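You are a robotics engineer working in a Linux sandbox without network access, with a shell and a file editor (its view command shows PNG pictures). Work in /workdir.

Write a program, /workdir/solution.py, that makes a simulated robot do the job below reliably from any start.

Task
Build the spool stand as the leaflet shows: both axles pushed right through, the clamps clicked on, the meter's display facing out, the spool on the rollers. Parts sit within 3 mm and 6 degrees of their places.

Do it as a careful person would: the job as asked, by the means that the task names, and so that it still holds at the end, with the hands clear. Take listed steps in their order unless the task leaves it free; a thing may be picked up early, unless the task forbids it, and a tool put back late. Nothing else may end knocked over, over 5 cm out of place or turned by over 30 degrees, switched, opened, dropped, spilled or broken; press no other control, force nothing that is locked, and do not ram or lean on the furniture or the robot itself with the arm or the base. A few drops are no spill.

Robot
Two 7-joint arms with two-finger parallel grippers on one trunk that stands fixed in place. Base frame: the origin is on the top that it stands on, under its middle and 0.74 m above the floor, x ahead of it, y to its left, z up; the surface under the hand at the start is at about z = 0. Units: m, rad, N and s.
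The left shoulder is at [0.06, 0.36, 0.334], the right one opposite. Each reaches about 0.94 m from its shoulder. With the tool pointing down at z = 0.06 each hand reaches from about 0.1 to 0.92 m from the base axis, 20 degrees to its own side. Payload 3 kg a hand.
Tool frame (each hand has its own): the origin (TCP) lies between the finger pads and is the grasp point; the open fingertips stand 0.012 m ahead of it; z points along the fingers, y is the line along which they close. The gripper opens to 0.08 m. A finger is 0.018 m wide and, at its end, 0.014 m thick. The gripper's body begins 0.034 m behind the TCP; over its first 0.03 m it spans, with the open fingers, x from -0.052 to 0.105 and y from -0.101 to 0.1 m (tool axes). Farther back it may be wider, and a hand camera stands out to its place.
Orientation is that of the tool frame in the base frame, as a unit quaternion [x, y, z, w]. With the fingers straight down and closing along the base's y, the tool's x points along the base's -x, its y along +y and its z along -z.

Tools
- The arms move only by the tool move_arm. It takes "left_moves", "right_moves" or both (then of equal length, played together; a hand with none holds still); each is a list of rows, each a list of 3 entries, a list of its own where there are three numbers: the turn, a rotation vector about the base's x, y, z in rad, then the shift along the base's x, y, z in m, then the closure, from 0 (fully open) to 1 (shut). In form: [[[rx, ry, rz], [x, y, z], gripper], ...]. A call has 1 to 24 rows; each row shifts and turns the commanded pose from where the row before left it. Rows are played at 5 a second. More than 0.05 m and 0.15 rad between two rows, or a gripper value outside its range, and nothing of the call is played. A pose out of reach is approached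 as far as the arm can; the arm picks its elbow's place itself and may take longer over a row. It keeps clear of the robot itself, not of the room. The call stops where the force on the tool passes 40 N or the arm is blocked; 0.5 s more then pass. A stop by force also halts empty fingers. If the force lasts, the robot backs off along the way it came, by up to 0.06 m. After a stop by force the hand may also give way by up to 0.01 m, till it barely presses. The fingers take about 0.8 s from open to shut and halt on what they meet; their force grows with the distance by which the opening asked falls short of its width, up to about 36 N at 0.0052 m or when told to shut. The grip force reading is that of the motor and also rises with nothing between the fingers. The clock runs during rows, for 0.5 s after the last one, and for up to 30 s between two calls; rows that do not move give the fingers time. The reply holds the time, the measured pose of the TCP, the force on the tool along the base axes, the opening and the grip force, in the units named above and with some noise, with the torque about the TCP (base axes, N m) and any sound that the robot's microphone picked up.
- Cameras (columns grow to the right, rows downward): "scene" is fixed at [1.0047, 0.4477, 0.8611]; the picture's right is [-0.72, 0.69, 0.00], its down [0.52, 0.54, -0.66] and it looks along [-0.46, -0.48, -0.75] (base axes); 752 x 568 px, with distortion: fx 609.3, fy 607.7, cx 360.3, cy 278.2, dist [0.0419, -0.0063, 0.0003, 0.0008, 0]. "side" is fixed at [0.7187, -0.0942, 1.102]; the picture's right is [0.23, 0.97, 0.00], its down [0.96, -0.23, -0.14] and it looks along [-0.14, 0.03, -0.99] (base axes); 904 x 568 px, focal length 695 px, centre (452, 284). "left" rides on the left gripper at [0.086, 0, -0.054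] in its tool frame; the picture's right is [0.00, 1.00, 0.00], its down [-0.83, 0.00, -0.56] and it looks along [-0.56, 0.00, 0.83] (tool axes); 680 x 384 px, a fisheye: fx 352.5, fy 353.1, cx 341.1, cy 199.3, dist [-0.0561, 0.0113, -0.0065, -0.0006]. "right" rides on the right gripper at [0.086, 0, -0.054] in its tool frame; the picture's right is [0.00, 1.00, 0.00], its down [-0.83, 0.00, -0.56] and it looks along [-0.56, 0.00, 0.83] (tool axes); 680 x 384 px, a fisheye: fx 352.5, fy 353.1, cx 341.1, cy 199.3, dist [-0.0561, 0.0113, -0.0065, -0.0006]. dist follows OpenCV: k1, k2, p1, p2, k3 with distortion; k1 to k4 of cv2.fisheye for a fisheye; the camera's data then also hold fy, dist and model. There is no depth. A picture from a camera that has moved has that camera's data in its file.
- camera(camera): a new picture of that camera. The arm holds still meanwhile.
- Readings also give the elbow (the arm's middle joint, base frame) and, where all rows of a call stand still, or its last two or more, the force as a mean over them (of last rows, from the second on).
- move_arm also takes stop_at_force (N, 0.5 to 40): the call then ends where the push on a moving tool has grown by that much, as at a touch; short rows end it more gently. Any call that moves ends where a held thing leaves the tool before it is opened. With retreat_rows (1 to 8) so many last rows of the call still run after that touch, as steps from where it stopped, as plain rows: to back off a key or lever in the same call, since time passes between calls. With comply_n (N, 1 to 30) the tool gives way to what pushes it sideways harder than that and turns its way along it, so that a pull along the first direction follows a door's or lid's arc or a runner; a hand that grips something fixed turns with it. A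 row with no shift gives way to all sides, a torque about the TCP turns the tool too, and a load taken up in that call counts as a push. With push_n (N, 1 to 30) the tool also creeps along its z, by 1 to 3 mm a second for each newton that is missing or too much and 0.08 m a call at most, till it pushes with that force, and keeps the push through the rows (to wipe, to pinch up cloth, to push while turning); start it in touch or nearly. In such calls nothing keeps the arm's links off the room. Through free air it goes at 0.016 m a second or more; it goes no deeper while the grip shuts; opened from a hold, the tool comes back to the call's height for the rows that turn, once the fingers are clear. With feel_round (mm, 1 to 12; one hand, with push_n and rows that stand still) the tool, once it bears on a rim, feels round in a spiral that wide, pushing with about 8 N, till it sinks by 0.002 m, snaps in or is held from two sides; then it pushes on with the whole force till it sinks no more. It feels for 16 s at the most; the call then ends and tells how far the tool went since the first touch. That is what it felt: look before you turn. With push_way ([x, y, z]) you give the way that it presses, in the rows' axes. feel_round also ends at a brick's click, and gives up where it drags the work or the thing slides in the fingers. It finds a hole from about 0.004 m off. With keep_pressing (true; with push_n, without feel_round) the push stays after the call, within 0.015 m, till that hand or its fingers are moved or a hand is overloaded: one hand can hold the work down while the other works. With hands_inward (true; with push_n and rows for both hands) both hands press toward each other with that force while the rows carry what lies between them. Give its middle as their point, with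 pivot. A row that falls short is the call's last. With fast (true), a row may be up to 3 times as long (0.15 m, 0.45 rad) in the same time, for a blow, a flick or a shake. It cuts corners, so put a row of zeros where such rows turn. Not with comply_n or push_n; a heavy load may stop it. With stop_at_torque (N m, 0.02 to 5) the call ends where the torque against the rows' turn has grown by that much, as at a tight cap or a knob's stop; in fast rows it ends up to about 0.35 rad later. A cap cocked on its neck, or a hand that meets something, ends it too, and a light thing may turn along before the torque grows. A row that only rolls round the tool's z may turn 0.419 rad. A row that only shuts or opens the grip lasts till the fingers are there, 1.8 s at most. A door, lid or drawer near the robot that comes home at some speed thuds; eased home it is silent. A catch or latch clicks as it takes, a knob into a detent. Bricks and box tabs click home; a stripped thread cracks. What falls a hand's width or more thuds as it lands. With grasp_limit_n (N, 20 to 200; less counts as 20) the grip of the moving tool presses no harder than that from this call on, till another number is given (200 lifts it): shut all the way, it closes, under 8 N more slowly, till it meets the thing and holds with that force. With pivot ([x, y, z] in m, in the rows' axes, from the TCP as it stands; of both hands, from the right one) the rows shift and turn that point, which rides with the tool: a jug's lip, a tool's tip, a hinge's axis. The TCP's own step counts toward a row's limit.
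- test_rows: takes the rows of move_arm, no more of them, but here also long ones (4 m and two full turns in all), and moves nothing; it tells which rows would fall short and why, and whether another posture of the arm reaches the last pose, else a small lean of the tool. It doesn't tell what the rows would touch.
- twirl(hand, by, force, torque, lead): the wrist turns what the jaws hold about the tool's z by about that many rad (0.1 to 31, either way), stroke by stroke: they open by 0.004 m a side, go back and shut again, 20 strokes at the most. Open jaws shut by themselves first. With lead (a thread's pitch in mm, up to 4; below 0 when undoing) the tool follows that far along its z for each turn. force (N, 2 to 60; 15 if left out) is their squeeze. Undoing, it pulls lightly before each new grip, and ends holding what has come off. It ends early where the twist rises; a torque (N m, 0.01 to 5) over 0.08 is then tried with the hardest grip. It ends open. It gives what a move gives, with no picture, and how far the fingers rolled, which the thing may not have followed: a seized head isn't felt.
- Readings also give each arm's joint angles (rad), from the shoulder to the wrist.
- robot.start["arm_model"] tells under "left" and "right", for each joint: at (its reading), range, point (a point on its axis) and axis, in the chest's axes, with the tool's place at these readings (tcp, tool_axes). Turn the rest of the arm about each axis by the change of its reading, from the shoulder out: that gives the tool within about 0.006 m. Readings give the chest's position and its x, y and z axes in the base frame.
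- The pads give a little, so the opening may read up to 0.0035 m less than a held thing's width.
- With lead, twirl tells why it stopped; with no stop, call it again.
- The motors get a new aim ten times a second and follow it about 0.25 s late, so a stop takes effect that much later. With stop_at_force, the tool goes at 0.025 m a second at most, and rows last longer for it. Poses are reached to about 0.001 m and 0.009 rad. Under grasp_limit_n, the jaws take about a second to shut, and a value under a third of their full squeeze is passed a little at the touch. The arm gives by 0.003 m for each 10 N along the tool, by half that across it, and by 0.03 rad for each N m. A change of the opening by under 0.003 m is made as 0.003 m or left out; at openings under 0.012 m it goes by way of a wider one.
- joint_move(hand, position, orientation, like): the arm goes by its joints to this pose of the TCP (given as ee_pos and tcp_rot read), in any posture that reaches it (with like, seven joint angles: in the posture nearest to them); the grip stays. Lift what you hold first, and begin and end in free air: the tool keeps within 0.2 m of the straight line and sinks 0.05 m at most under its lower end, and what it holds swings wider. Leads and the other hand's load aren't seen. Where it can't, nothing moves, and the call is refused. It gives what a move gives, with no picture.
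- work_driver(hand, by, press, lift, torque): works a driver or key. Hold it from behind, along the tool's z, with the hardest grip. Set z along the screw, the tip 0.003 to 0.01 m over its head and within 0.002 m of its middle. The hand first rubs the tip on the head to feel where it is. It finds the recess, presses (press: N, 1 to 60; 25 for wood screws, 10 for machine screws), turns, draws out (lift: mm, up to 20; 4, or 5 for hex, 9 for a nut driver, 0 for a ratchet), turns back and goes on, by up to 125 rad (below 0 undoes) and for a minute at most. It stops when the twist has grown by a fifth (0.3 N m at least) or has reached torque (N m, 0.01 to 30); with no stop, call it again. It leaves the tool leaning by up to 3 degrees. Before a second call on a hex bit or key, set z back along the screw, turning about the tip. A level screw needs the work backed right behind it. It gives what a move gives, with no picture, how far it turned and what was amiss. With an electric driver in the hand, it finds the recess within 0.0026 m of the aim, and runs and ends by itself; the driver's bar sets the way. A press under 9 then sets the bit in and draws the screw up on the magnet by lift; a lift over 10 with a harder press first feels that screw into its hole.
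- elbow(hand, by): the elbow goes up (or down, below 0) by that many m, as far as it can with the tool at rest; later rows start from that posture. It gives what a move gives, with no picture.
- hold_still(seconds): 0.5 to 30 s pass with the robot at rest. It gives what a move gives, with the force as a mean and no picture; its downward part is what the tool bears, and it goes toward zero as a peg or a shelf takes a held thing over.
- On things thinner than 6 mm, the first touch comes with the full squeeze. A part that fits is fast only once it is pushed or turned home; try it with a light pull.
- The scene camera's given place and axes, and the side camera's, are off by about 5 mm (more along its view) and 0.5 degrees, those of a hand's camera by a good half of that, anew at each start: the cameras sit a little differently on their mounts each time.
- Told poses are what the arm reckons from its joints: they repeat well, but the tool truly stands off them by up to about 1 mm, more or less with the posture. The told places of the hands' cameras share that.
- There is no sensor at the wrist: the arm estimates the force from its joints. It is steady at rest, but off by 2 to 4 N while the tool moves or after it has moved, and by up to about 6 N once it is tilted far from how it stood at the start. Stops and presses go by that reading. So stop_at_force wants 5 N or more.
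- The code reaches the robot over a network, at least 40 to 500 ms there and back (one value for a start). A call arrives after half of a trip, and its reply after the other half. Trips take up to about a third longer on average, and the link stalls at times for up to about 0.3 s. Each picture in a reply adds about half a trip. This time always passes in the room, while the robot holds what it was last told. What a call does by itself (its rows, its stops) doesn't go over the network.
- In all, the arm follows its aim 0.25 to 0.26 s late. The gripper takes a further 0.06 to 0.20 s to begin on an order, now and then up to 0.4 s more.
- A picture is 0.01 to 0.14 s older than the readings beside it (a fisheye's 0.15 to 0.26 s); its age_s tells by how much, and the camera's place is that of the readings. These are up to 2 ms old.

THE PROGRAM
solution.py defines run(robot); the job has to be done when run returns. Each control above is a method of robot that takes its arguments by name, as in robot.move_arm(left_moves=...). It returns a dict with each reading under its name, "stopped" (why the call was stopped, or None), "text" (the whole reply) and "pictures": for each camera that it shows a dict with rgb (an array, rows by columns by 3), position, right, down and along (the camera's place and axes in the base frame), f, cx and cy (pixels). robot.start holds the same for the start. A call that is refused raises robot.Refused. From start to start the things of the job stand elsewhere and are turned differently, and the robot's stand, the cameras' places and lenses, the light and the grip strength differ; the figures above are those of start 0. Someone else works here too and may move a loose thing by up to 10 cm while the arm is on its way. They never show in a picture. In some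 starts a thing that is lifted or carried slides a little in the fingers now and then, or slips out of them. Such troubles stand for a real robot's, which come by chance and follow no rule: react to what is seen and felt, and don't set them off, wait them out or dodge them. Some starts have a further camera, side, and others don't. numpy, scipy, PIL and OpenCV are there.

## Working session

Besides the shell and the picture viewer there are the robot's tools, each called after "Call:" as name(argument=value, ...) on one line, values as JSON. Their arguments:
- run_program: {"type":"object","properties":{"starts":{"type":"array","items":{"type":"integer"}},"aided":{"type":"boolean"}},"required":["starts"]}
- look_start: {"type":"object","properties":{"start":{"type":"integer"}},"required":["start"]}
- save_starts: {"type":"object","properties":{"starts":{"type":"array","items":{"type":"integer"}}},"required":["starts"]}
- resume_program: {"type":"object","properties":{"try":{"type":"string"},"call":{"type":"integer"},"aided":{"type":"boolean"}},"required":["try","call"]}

Start 0 reads:
time: 0.0
left_ee_pos: [0.4852, -0.0034, 0.3076]
left_tcp_rot: [0.0, 1.0, 0.0, 0.0]
left_force: [0.0, 0.0, 0.0]
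left_torque: [0.0, 0.0, 0.0]
left_grip_width: 0.08
left_grip_force: 0.1
left_joint angles: [0.597, 0.058, 0.112, 2.063, -0.007, 1.021, 0.712]
left_elbow: [0.138, 0.296, 0.6451]
right_ee_pos: [0.4816, -0.4719, 0.3108]
right_tcp_rot: [0.0, 1.0, 0.0, 0.0]
right_force: [0.0, 0.0, 0.0]
right_torque: [0.0, 0.0, 0.0]
right_grip_width: 0.08
right_grip_force: 0.2
right_joint angles: [-0.286, -0.311, 0.026, 2.463, 0.009, 0.988, -0.267]
right_elbow: [0.0429, -0.3529, 0.6599]
chest position: [-0.0, 0.0, 0.334]
chest axes: [[1.0, 0.0, 0.0], [0.0, 1.0, 0.0], [0.0, 0.0, 1.0]]
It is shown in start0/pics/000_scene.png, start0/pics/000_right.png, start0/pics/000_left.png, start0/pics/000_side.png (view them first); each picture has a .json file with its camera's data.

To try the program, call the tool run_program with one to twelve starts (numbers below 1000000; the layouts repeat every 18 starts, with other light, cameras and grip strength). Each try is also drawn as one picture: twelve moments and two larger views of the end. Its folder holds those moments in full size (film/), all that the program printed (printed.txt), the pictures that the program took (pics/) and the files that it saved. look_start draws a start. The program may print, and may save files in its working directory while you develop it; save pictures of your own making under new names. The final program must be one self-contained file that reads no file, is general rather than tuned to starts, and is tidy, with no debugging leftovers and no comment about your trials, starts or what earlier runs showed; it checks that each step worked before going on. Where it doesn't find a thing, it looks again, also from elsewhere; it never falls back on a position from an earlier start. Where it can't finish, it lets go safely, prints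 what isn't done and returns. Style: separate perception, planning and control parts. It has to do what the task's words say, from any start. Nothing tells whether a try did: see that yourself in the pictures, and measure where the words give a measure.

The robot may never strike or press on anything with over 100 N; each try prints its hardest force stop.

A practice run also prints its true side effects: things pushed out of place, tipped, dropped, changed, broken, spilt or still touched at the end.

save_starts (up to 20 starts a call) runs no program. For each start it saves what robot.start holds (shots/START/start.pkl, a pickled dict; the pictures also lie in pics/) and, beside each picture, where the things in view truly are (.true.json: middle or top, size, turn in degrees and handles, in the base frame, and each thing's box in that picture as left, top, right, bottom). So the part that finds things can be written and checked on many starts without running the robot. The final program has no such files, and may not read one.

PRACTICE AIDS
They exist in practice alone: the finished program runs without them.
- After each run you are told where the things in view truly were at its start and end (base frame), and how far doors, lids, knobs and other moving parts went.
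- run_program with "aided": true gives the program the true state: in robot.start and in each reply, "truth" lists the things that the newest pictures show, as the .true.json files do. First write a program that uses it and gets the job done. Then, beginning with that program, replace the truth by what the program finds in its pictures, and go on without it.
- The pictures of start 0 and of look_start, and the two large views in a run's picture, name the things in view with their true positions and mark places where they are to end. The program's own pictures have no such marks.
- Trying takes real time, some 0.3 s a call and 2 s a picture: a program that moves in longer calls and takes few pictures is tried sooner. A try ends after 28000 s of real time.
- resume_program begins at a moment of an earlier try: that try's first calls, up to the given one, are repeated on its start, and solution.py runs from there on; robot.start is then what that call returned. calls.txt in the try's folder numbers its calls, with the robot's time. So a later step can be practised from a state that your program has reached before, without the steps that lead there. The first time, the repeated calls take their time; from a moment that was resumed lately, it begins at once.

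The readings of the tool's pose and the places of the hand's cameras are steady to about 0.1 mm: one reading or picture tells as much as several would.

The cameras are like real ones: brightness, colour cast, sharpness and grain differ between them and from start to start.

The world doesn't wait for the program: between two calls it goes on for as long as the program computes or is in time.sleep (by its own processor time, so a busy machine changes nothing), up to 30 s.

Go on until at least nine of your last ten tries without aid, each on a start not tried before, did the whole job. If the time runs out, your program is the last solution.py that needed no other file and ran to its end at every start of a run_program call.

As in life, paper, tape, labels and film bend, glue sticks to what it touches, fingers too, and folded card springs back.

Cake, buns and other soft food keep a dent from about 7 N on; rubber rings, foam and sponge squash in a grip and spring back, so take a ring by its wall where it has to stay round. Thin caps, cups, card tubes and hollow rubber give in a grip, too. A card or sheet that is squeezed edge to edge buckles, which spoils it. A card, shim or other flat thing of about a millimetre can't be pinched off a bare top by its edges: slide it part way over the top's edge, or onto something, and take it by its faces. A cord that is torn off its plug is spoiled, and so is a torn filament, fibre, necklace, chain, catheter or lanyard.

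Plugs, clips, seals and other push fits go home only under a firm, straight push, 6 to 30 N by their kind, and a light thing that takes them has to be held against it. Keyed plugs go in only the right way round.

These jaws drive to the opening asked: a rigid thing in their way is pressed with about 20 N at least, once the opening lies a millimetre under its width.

```bash
cd /workdir; ls -laR . | head -50; nproc; free -g; python3 -c "import numpy, scipy, cv2, PIL; print(numpy.__version__, scipy.__version__, cv2.__version__, PIL.__version__)"; python3 --version; pip list 2>/dev/null
```

```text
.:
total 16
drwxr-xr-x  4 agent agent 4096 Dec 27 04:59 .
drwxr-xr-x 22 root  root  4096 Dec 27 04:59 ..
drwxr-xr-x  2 agent agent 4096 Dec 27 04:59 pics
drwxr-xr-x  3 agent agent 4096 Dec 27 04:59 start0

./pics:
total 8
drwxr-xr-x 2 agent agent 4096 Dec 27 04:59 .
drwxr-xr-x 4 agent agent 4096 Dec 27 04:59 ..

./start0:
total 12
drwxr-xr-x 3 agent agent 4096 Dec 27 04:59 .
drwxr-xr-x 4 agent agent 4096 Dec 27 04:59 ..
drwxr-xr-x 2 agent agent 4096 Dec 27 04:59 pics

./start0/pics:
total 2332
drwxr-xr-x 2 agent agent   4096 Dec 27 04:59 .
drwxr-xr-x 3 agent agent   4096 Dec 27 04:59 ..
-rw-r--r-- 1 agent agent    275 Jan  1  1970 000_left.json
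-rw-r--r-- 1 agent agent 428073 Jan  1  1970 000_left.png
-rw-r--r-- 1 agent agent    276 Jan  1  1970 000_right.json
-rw-r--r-- 1 agent agent 353103 Jan  1  1970 000_right.png
-rw-r--r-- 1 agent agent    276 Jan  1  1970 000_scene.json
-rw-r--r-- 1 agent agent 735545 Jan  1  1970 000_scene.png
-rw-r--r-- 1 agent agent    195 Jan  1  1970 000_side.json
-rw-r--r-- 1 agent agent 839225 Jan  1  1970 000_side.png
2
               total        used        free      shared  buff/cache   available
Mem:               3           0           3           0           0           3
Swap:              0           0           0
2.3.5 1.16.1 4.12.0 12.3.0
Python 3.13.15
```

View /workdir/start0/pics/000_scene.png

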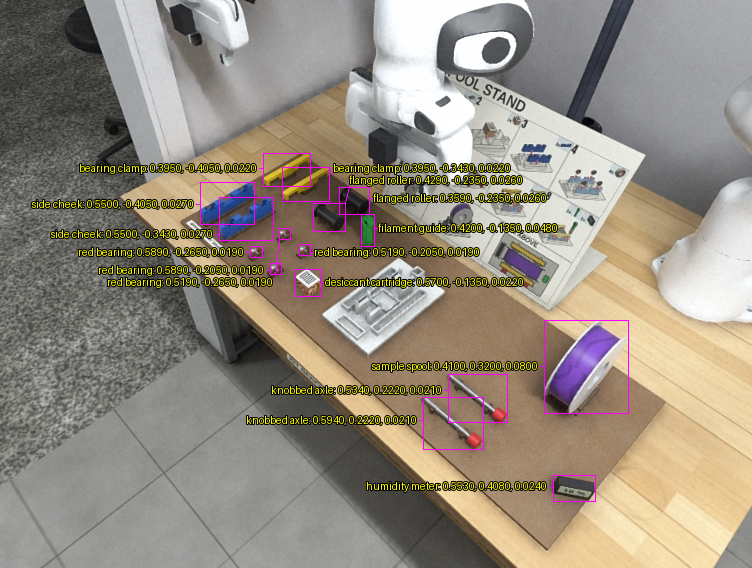

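View /workdir/start0/pics/000_side.png

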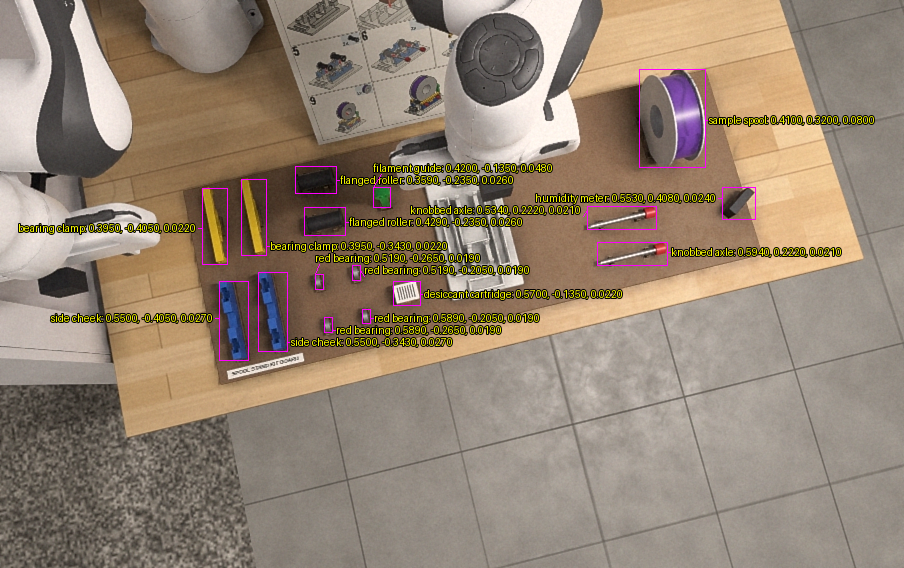

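View /workdir/start0/pics/000_left.png

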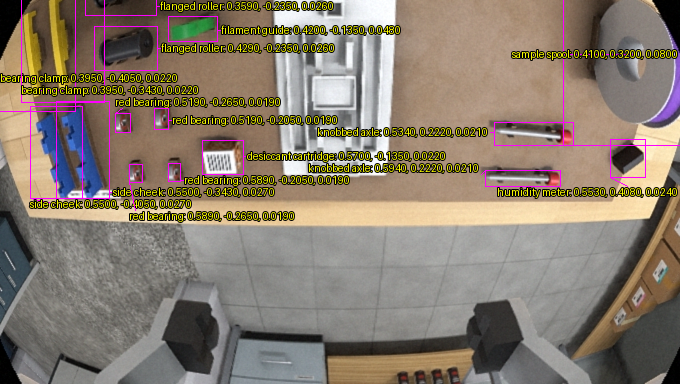

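View /workdir/start0/pics/000_right.png

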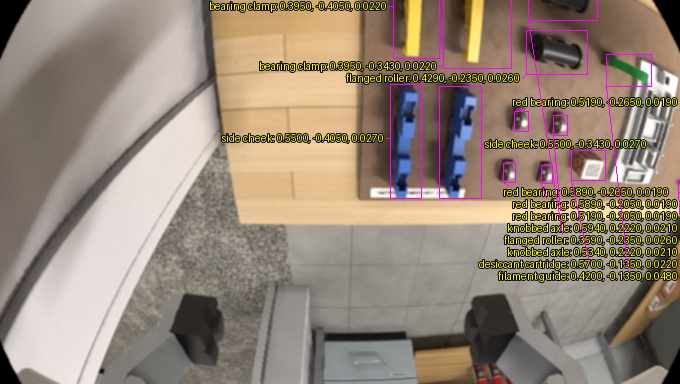

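Call:
save_starts(starts=[0,1,2,3,4,5,6,7,8,9,10,11,12,13,14,15,16,17])

```text
shots/0: start.pkl, pics/000_scene.true.json, pics/000_right.true.json, pics/000_left.true.json, pics/000_side.true.json
shots/1: start.pkl, pics/000_scene.true.json, pics/000_right.true.json, pics/000_left.true.json, pics/000_side.true.json
shots/2: start.pkl, pics/000_scene.true.json, pics/000_right.true.json, pics/000_left.true.json, pics/000_side.true.json
shots/3: start.pkl, pics/000_scene.true.json, pics/000_right.true.json, pics/000_left.true.json, pics/000_side.true.json
shots/4: start.pkl, pics/000_scene.true.json, pics/000_right.true.json, pics/000_left.true.json, pics/000_side.true.json
shots/5: start.pkl, pics/000_scene.true.json, pics/000_right.true.json, pics/000_left.true.json, pics/000_side.true.json
shots/6: start.pkl, pics/000_scene.true.json, pics/000_right.true.json, pics/000_left.true.json, pics/000_side.true.json
shots/7: start.pkl, pics/000_scene.true.json, pics/000_right.true.json, pics/000_left.true.json, pics/000_side.true.json
shots/8: start.pkl, pics/000_scene.true.json, pics/000_right.true.json, pics/000_left.true.json, pics/000_side.true.json
shots/9: start.pkl, pics/000_scene.true.json, pics/000_right.true.json, pics/000_left.true.json, pics/000_side.true.json
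shots/10: start.pkl, pics/000_scene.true.json, pics/000_right.true.json, pics/000_left.true.json, pics/000_side.true.json
shots/11: start.pkl, pics/000_scene.true.json, pics/000_right.true.json, pics/000_left.true.json, pics/000_side.true.json
shots/12: start.pkl, pics/000_scene.true.json, pics/000_right.true.json, pics/000_left.true.json, pics/000_side.true.json
shots/13: start.pkl, pics/000_scene.true.json, pics/000_right.true.json, pics/000_left.true.json, pics/000_side.true.json
shots/14: start.pkl, pics/000_scene.true.json, pics/000_right.true.json, pics/000_left.true.json, pics/000_side.true.json
shots/15: start.pkl, pics/000_scene.true.json, pics/000_right.true.json, pics/000_left.true.json, pics/000_side.true.json
shots/16: start.pkl, pics/000_scene.true.json, pics/000_right.true.json, pics/000_left.true.json, pics/000_side.true.json
shots/17: start.pkl, pics/000_scene.true.json, pics/000_right.true.json, pics/000_left.true.json, pics/000_side.true.json
```

```bash
cd /workdir; cat start0/pics/*.json; ls -R shots | head -40; cat shots/0/pics/*scene.true.json
```

```text
{"position": [0.3986, -0.0039, 0.3623], "right": [0.001, 1.0, -0.0009], "down": [0.8269, -0.0003, 0.5623], "along": [0.5623, -0.0014, -0.8269], "f": 352.5, "cx": 341.1, "cy": 199.3, "fy": 353.1, "dist": [-0.0561, 0.0113, -0.0065, -0.0006], "model": "fisheye", "age_s": 0.235}{"position": [0.3955, -0.4721, 0.3651], "right": [0.0014, 1.0, -0.0005], "down": [0.8268, -0.0008, 0.5625], "along": [0.5625, -0.0011, -0.8268], "f": 352.5, "cx": 341.1, "cy": 199.3, "fy": 353.1, "dist": [-0.0561, 0.0113, -0.0065, -0.0006], "model": "fisheye", "age_s": 0.236}{"position": [1.0047, 0.4477, 0.8611], "right": [-0.7234, 0.6904, 0.0], "down": [0.5176, 0.5423, -0.6618], "along": [-0.4569, -0.4787, -0.7497], "f": 609.3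, "cx": 360.3, "cy": 278.2, "fy": 607.7, "dist": [0.0419, -0.0063, 0.0003, 0.0008, 0], "model": "radial", "age_s": 0.021}{"position": [0.7187, -0.0942, 1.102], "right": [0.2291, 0.9734, 0.0], "down": [0.9638, -0.2269, -0.1397], "along": [-0.136, 0.032, -0.9902], "f": 694.8, "cx": 452.0, "cy": 284.0, "age_s": 0.044}shots:
0
1
10
11
12
13
14
15
16
17
2
3
4
5
6
7
8
9

shots/0:
pics
start.pkl

shots/0/pics:
000_left.json
000_left.png
000_left.true.json
000_right.json
000_right.png
000_right.true.json
000_scene.json
000_scene.png
000_scene.true.json
000_side.json
000_side.png
000_side.true.json

shots/1:
pics
{"time_s": 0.0, "things": [{"name": "side cheek", "centre": [0.55, -0.405, 0.027], "size": [0.012, 0.12, 0.037], "yaw": 90.0, "tilt": 0, "foot_top_z": [0.008, 0.045], "box": [200, 182, 254, 224]}, {"name": "side cheek", "centre": [0.55, -0.343, 0.027], "size": [0.012, 0.12, 0.037], "yaw": 90.0, "tilt": 0, "foot_top_z": [0.008, 0.045], "box": [219, 197, 273, 240]}, {"name": "red bearing", "centre": [0.589, -0.265, 0.019], "size": [0.022, 0.022, 0.007], "yaw": 0.0, "tilt": 90, "foot_top_z": [0.007, 0.031], "box": [250, 246, 262, 257]}, {"name": "red bearing", "centre": [0.589, -0.205, 0.019], "size": [0.022, 0.022, 0.007], "yaw": 0.0, "tilt": 90, "foot_top_z": [0.007, 0.031], "box": [270, 263, 281, 274]}, {"name": "red bearing", "centre": [0.519, -0.265, 0.019], "size": [0.022, 0.022, 0.007], "yaw": 0.0, "tilt": 90, "foot_top_z": [0.007, 0.031], "box": [279, 228, 290, 239]}, {"name": "red bearing", "centre": [0.519, -0.205, 0.019], "size": [0.022, 0.022, 0.007], "yaw": 0.0, "tilt": 90, "foot_top_z": [0.007, 0.031], "box": [299, 244, 310, 255]}, {"name": "flanged roller", "centre": [0.429, -0.235, 0.026], "size": [0.032, 0.032, 0.058], "yaw": 0.0, "tilt": 90, "foot_top_z":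 [0.008, 0.044], "box": [313, 203, 345, 231]}, {"name": "knobbed axle", "centre": [0.594, 0.222, 0.021], "size": [0.018, 0.018, 0.109], "yaw": 0.0, "tilt": 90, "foot_top_z": [0.011, 0.031], "box": [423, 397, 483, 449]}, {"name": "flanged roller", "centre": [0.359, -0.235, 0.026], "size": [0.032, 0.032, 0.058], "yaw": 0.0, "tilt": 90, "foot_top_z": [0.008, 0.044], "box": [339, 187, 369, 214]}, {"name": "knobbed axle", "centre": [0.534, 0.222, 0.021], "size": [0.018, 0.018, 0.109], "yaw": 0.0, "tilt": 90, "foot_top_z": [0.011, 0.031], "box": [448, 374, 507, 422]}, {"name": "desiccant cartridge", "centre": [0.57, -0.135, 0.022], "size": [0.036, 0.028, 0.028], "yaw": 90.0, "tilt": 0, "foot_top_z": [0.008, 0.036], "box": [295, 269, 321, 296]}, {"name": "humidity meter", "centre": [0.553, 0.408, 0.024], "size": [0.048, 0.014, 0.032], "yaw": 125.0, "tilt": 0, "foot_top_z": [0.008, 0.04], "box": [553, 475, 595, 501]}, {"name": "filament guide", "centre": [0.42, -0.135, 0.048], "size": [0.024, 0.012, 0.08], "yaw": 90.0, "tilt": 0, "foot_top_z": [0.008, 0.088], "box": [361, 214, 374, 246]}, {"name": "sample spool", "centre": [0.41, 0.32, 0.08], "size": [0.14, 0.14, 0.044], "yaw": -142.0, "tilt": 90, "foot_top_z": [0.01, 0.15], "box": [544, 320, 628, 413]}, {"name": "bearing clamp", "centre": [0.395, -0.405, 0.022], "size": [0.012, 0.12, 0.028], "yaw": 90.0, "tilt": 0, "foot_top_z": [0.008, 0.036], "box": [263, 153, 310, 186]}, {"name": "bearing clamp", "centre": [0.395, -0.343, 0.022], "size": [0.012, 0.12, 0.028], "yaw": 90.0, "tilt": 0, "foot_top_z": [0.008, 0.036], "box": [282, 167, 329, 201]}]}
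```

```bash
cd /workdir; cat > /tmp/a.py <<'E'
import json,pickle,glob
import numpy as np
for s in range(18):
    d=pickle.load(open(f'shots/{s}/start.pkl','rb'))
    print('START',s, list(d['pictures'].keys()), d['left_ee_pos'], d['right_ee_pos'], d['chest position'])
    t=json.load(open(f'shots/{s}/pics/000_scene.true.json'))
    for x in t['things']:
        print('   ',x['name'],x['centre'],x['size'],x['yaw'],x['tilt'], {k:v for k,v in x.items() if k not in('name','centre','size','yaw','tilt','box','foot_top_z')})
    if s==3: break
d=pickle.load(open(f'shots/0/start.pkl','rb'))
for k,v in d.items():
    if k!='pictures': print(k,v)
print({k:{a:b for a,b in v.items() if a!='rgb'} for k,v in d['pictures'].items()})
E
python3 /tmp/a.py
cat > /tmp/m.py <<'E'
from PIL import Image
for k in range(3):
    im=Image.new('RGB',(752*3,568*2))
    for i in range(6):
        a=Image.open(f'/workdir/shots/{k*6+i}/pics/000_scene.png'); im.paste(a.resize((752,568)),((i%3)*752,(i//3)*568))
    im.save(f'/tmp/m{k}.png')
E
python3 /tmp/m.py
```

```text
START 0 ['scene', 'right', 'left', 'side'] [0.4852, -0.0034, 0.3076] [0.4816, -0.4719, 0.3108] [-0.0, 0.0, 0.334]
    side cheek [0.55, -0.405, 0.027] [0.012, 0.12, 0.037] 90.0 0 {}
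    side cheek [0.55, -0.343, 0.027] [0.012, 0.12, 0.037] 90.0 0 {}
    red bearing [0.589, -0.265, 0.019] [0.022, 0.022, 0.007] 0.0 90 {}
    red bearing [0.589, -0.205, 0.019] [0.022, 0.022, 0.007] 0.0 90 {}
    red bearing [0.519, -0.265, 0.019] [0.022, 0.022, 0.007] 0.0 90 {}
    red bearing [0.519, -0.205, 0.019] [0.022, 0.022, 0.007] 0.0 90 {}
    flanged roller [0.429, -0.235, 0.026] [0.032, 0.032, 0.058] 0.0 90 {}
    knobbed axle [0.594, 0.222, 0.021] [0.018, 0.018, 0.109] 0.0 90 {}
    flanged roller [0.359, -0.235, 0.026] [0.032, 0.032, 0.058] 0.0 90 {}
    knobbed axle [0.534, 0.222, 0.021] [0.018, 0.018, 0.109] 0.0 90 {}
    desiccant cartridge [0.57, -0.135, 0.022] [0.036, 0.028, 0.028] 90.0 0 {}
    humidity meter [0.553, 0.408, 0.024] [0.048, 0.014, 0.032] 125.0 0 {}
    filament guide [0.42, -0.135, 0.048] [0.024, 0.012, 0.08] 90.0 0 {}
    sample spool [0.41, 0.32, 0.08] [0.14, 0.14, 0.044] -142.0 90 {}
    bearing clamp [0.395, -0.405, 0.022] [0.012, 0.12, 0.028] 90.0 0 {}
    bearing clamp [0.395, -0.343, 0.022] [0.012, 0.12, 0.028] 90.0 0 {}
START 1 ['scene', 'right', 'left', 'side'] [0.5725, 0.0563, 0.3353] [0.5322, -0.42, 0.3067] [0.0, -0.0002, 0.3341]
    side cheek [0.55, -0.405, 0.027] [0.012, 0.12, 0.037] 90.0 0 {}
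    side cheek [0.55, -0.343, 0.027] [0.012, 0.12, 0.037] 90.0 0 {}
    red bearing [0.589, -0.265, 0.019] [0.022, 0.022, 0.007] 0.0 90 {}
    red bearing [0.589, -0.205, 0.019] [0.022, 0.022, 0.007] 0.0 90 {}
    red bearing [0.519, -0.265, 0.019] [0.022, 0.022, 0.007] 0.0 90 {}
    red bearing [0.519, -0.205, 0.019] [0.022, 0.022, 0.007] 0.0 90 {}
    flanged roller [0.429, -0.235, 0.026] [0.032, 0.032, 0.058] 0.0 90 {}
    knobbed axle [0.594, 0.222, 0.021] [0.018, 0.018, 0.109] 0.0 90 {}
    flanged roller [0.359, -0.235, 0.026] [0.032, 0.032, 0.058] 0.0 90 {}
    knobbed axle [0.534, 0.222, 0.021] [0.018, 0.018, 0.109] 0.0 90 {}
    desiccant cartridge [0.57, -0.135, 0.022] [0.036, 0.028, 0.028] 90.0 0 {}
    humidity meter [0.638, 0.439, 0.022] [0.048, 0.014, 0.032] 65.0 16 {}
    filament guide [0.42, -0.135, 0.048] [0.024, 0.012, 0.08] 90.0 0 {}
    sample spool [0.41, 0.32, 0.08] [0.14, 0.14, 0.044] -137.0 90 {}
    bearing clamp [0.395, -0.405, 0.022] [0.012, 0.12, 0.028] 90.0 0 {}
    bearing clamp [0.395, -0.343, 0.022] [0.012, 0.12, 0.028] 90.0 0 {}
START 2 ['scene', 'right', 'left', 'side'] [0.5364, 0.0062, 0.2795] [0.5248, -0.4042, 0.2648] [0.0, -0.0, 0.3339]
    side cheek [0.55, -0.405, 0.027] [0.012, 0.12, 0.037] 90.0 0 {}
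    side cheek [0.55, -0.343, 0.027] [0.012, 0.12, 0.037] 90.0 0 {}
    red bearing [0.589, -0.265, 0.019] [0.022, 0.022, 0.007] 0.0 90 {}
    red bearing [0.589, -0.205, 0.019] [0.022, 0.022, 0.007] 0.0 90 {}
    red bearing [0.519, -0.265, 0.019] [0.022, 0.022, 0.007] 0.0 90 {}
    red bearing [0.519, -0.205, 0.019] [0.022, 0.022, 0.007] 0.0 90 {}
    flanged roller [0.429, -0.235, 0.026] [0.032, 0.032, 0.058] 0.0 90 {}
    knobbed axle [0.594, 0.222, 0.021] [0.018, 0.018, 0.109] 0.0 90 {}
    flanged roller [0.359, -0.235, 0.026] [0.032, 0.032, 0.058] 0.0 90 {}
    knobbed axle [0.534, 0.222, 0.021] [0.018, 0.018, 0.109] 0.0 90 {}
    desiccant cartridge [0.57, -0.135, 0.022] [0.036, 0.028, 0.028] 90.0 0 {}
    humidity meter [0.602, 0.447, 0.021] [0.048, 0.014, 0.032] -90.0 13 {}
    filament guide [0.42, -0.135, 0.048] [0.024, 0.012, 0.08] 90.0 0 {}
    sample spool [0.41, 0.32, 0.08] [0.14, 0.14, 0.044] -144.0 90 {}
    bearing clamp [0.395, -0.405, 0.022] [0.012, 0.12, 0.028] 90.0 0 {}
    bearing clamp [0.395, -0.343, 0.022] [0.012, 0.12, 0.028] 90.0 0 {}
START 3 ['scene', 'right', 'left', 'side'] [0.6502, 0.0015, 0.3475] [0.5344, -0.4263, 0.3208] [0.0001, -0.0001, 0.334]
    side cheek [0.55, -0.405, 0.027] [0.012, 0.12, 0.037] 90.0 0 {}
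    side cheek [0.55, -0.343, 0.027] [0.012, 0.12, 0.037] 90.0 0 {}
    red bearing [0.589, -0.265, 0.019] [0.022, 0.022, 0.007] 0.0 90 {}
    red bearing [0.589, -0.205, 0.019] [0.022, 0.022, 0.007] 0.0 90 {}
    red bearing [0.519, -0.265, 0.019] [0.022, 0.022, 0.007] 0.0 90 {}
    red bearing [0.519, -0.205, 0.019] [0.022, 0.022, 0.007] 0.0 90 {}
    flanged roller [0.429, -0.235, 0.026] [0.032, 0.032, 0.058] 0.0 90 {}
    knobbed axle [0.594, 0.222, 0.021] [0.018, 0.018, 0.109] 0.0 90 {}
    flanged roller [0.359, -0.235, 0.026] [0.032, 0.032, 0.058] 0.0 90 {}
    knobbed axle [0.534, 0.222, 0.021] [0.018, 0.018, 0.109] 0.0 90 {}
    desiccant cartridge [0.57, -0.135, 0.022] [0.036, 0.028, 0.028] 90.0 0 {}
    humidity meter [0.612, 0.458, 0.007] [0.048, 0.014, 0.032] -136.0 90 {}
    filament guide [0.42, -0.135, 0.048] [0.024, 0.012, 0.08] 90.0 0 {}
    sample spool [0.41, 0.32, 0.08] [0.14, 0.14, 0.044] -134.0 90 {}
    bearing clamp [0.395, -0.405, 0.022] [0.012, 0.12, 0.028] 90.0 0 {}
    bearing clamp [0.395, -0.343, 0.022] [0.012, 0.12, 0.028] 90.0 0 {}
stopped None
text time: 0.0
left_ee_pos: [0.4852, -0.0034, 0.3076]
left_tcp_rot: [0.0, 1.0, 0.0, 0.0]
left_force: [0.0, 0.0, 0.0]
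left_torque: [0.0, 0.0, 0.0]
left_grip_width: 0.08
left_grip_force: 0.1
left_joint angles: [0.597, 0.058, 0.112, 2.063, -0.007, 1.021, 0.712]
left_elbow: [0.138, 0.296, 0.6451]
right_ee_pos: [0.4816, -0.4719, 0.3108]
right_tcp_rot: [0.0, 1.0, 0.0, 0.0]
right_force: [0.0, 0.0, 0.0]
right_torque: [0.0, 0.0, 0.0]
right_grip_width: 0.08
right_grip_force: 0.2
right_joint angles: [-0.286, -0.311, 0.026, 2.463, 0.009, 0.988, -0.267]
right_elbow: [0.0429, -0.3529, 0.6599]
chest position: [-0.0, 0.0, 0.334]
chest axes: [[1.0, 0.0, 0.0], [0.0, 1.0, 0.0], [0.0, 0.0, 1.0]]
time 0.0
left_ee_pos [0.4852, -0.0034, 0.3076]
left_tcp_rot [0.0, 1.0, 0.0, 0.0]
left_force [0.0, 0.0, 0.0]
left_torque [0.0, 0.0, 0.0]
left_grip_width 0.08
left_grip_force 0.1
left_joint angles [0.597, 0.058, 0.112, 2.063, -0.007, 1.021, 0.712]
left_elbow [0.138, 0.296, 0.6451]
right_ee_pos [0.4816, -0.4719, 0.3108]
right_tcp_rot [0.0, 1.0, 0.0, 0.0]
right_force [0.0, 0.0, 0.0]
right_torque [0.0, 0.0, 0.0]
right_grip_width 0.08
right_grip_force 0.2
right_joint angles [-0.286, -0.311, 0.026, 2.463, 0.009, 0.988, -0.267]
right_elbow [0.0429, -0.3529, 0.6599]
chest position [-0.0, 0.0, 0.334]
chest axes [[1.0, 0.0, 0.0], [0.0, 1.0, 0.0], [0.0, 0.0, 1.0]]
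arm_model {'left': {'at': [0.59708, 0.05777, 0.11135, 2.06263, -0.00681, 1.02154, 0.71175], 'range': [[-2.86234, 2.86234], [-1.72788, 1.72788], [-2.86234, 2.86234], [0.10472, 3.03687], [-2.86234, 2.86234], [-0.57596, 3.12414], [-3.64774, 2.07694]], 'point': [[0.06, 0.36, 0.0], [0.06, 0.36, 0.0], [0.0751, 0.3498, 0.3155], [0.1376, 0.2962, 0.3108], [0.4185, 0.0544, 0.1807], [0.4185, 0.0544, 0.1807], [0.4851, -0.0031, 0.0737]], 'axis': [[0.0, 0.0, -1.0], [0.5623, 0.8269, 0.0], [-0.0477, 0.0324, -0.9983], [0.6505, 0.7595, -0.0064], [-0.6457, 0.5574, 0.5219], [0.6532, 0.7572, -0.0006], [0.0003, 0.0005, 1.0]], 'slides': [False, False, False, False, False, False, False], 'tcp': [0.4851, -0.0032, -0.0263], 'tool_axes': [[-1.0, 0.0, 0.0003], [0.0, 1.0, -0.0005], [-0.0003, -0.0005, -1.0]]}, 'right': {'at': [-0.28588, -0.31015, 0.02601, 2.46353, 0.00942, 0.98838, -0.26616], 'range': [[-2.86234, 2.86234], [-1.72788, 1.72788], [-2.86234, 2.86234], [0.10472, 3.03687], [-2.86234, 2.86234], [-0.57596, 3.12414], [-3.64774, 2.07694]], 'point': [[0.06, -0.36, 0.0], [0.06, -0.36, 0.0], [-0.0325, -0.3328, 0.301], [0.0434, -0.3529, 0.3261], [0.3968, -0.4485, 0.1837], [0.3968, -0.4485, 0.1837], [0.4817, -0.4717, 0.0767]], 'axis': [[0.0, 0.0, 1.0], [0.2821, 0.9594, 0.0], [-0.2928, 0.0861, 0.9523], [0.2582, 0.9661, -0.0079], [0.8056, -0.2198, -0.5502], [0.2631, 0.9648, -0.0001], [-0.0001, -0.0001, -1.0]], 'slides': [False, False, False, False, False, False, False], 'tcp': [0.4816, -0.4717, -0.0233], 'tool_axes': [[-1.0, 0.0001, 0.0001], [0.0001, 1.0, -0.0001], [-0.0001, -0.0001, -1.0]]}}
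{'scene': {'position': array([1.0047, 0.4477, 0.8611]), 'right': array([-0.7234,  0.6904,  0.    ]), 'down': array([ 0.5176,  0.5423, -0.6618]), 'along': array([-0.4569, -0.4787, -0.7497]), 'f': 609.3, 'cx': 360.3, 'cy': 278.2, 'fy': 607.7, 'dist': array([ 0.0419, -0.0063,  0.0003,  0.0008,  0.    ]), 'model': 'radial', 'age_s': 0.021}, 'right': {'position': array([ 0.3955, -0.4721,  0.3651]), 'right': array([ 1.4e-03,  1.0e+00, -5.0e-04]), 'down': array([ 8.268e-01, -8.000e-04,  5.625e-01]), 'along': array([ 0.5625, -0.0011, -0.8268]), 'f': 352.5, 'cx': 341.1, 'cy': 199.3, 'fy': 353.1, 'dist': array([-0.0561,  0.0113, -0.0065, -0.0006]), 'model': 'fisheye', 'age_s': 0.236}, 'left': {'position': array([ 0.3986, -0.0039,  0.3623]), 'right': array([ 1.e-03,  1.e+00, -9.e-04]), 'down': array([ 8.269e-01, -3.000e-04,  5.623e-01]), 'along': array([ 0.5623, -0.0014, -0.8269]), 'f': 352.5, 'cx': 341.1, 'cy': 199.3, 'fy': 353.1, 'dist': array([-0.0561,  0.0113, -0.0065, -0.0006]), 'model': 'fisheye', 'age_s': 0.235}, 'side': {'position': array([ 0.7187, -0.0942,  1.102 ]), 'right': array([0.2291, 0.9734, 0.    ]), 'down': array([ 0.9638, -0.2269, -0.1397]), 'along': array([-0.136 ,  0.032 , -0.9902]), 'f': 694.8, 'cx': 452.0, 'cy': 284.0, 'age_s': 0.044}}
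```

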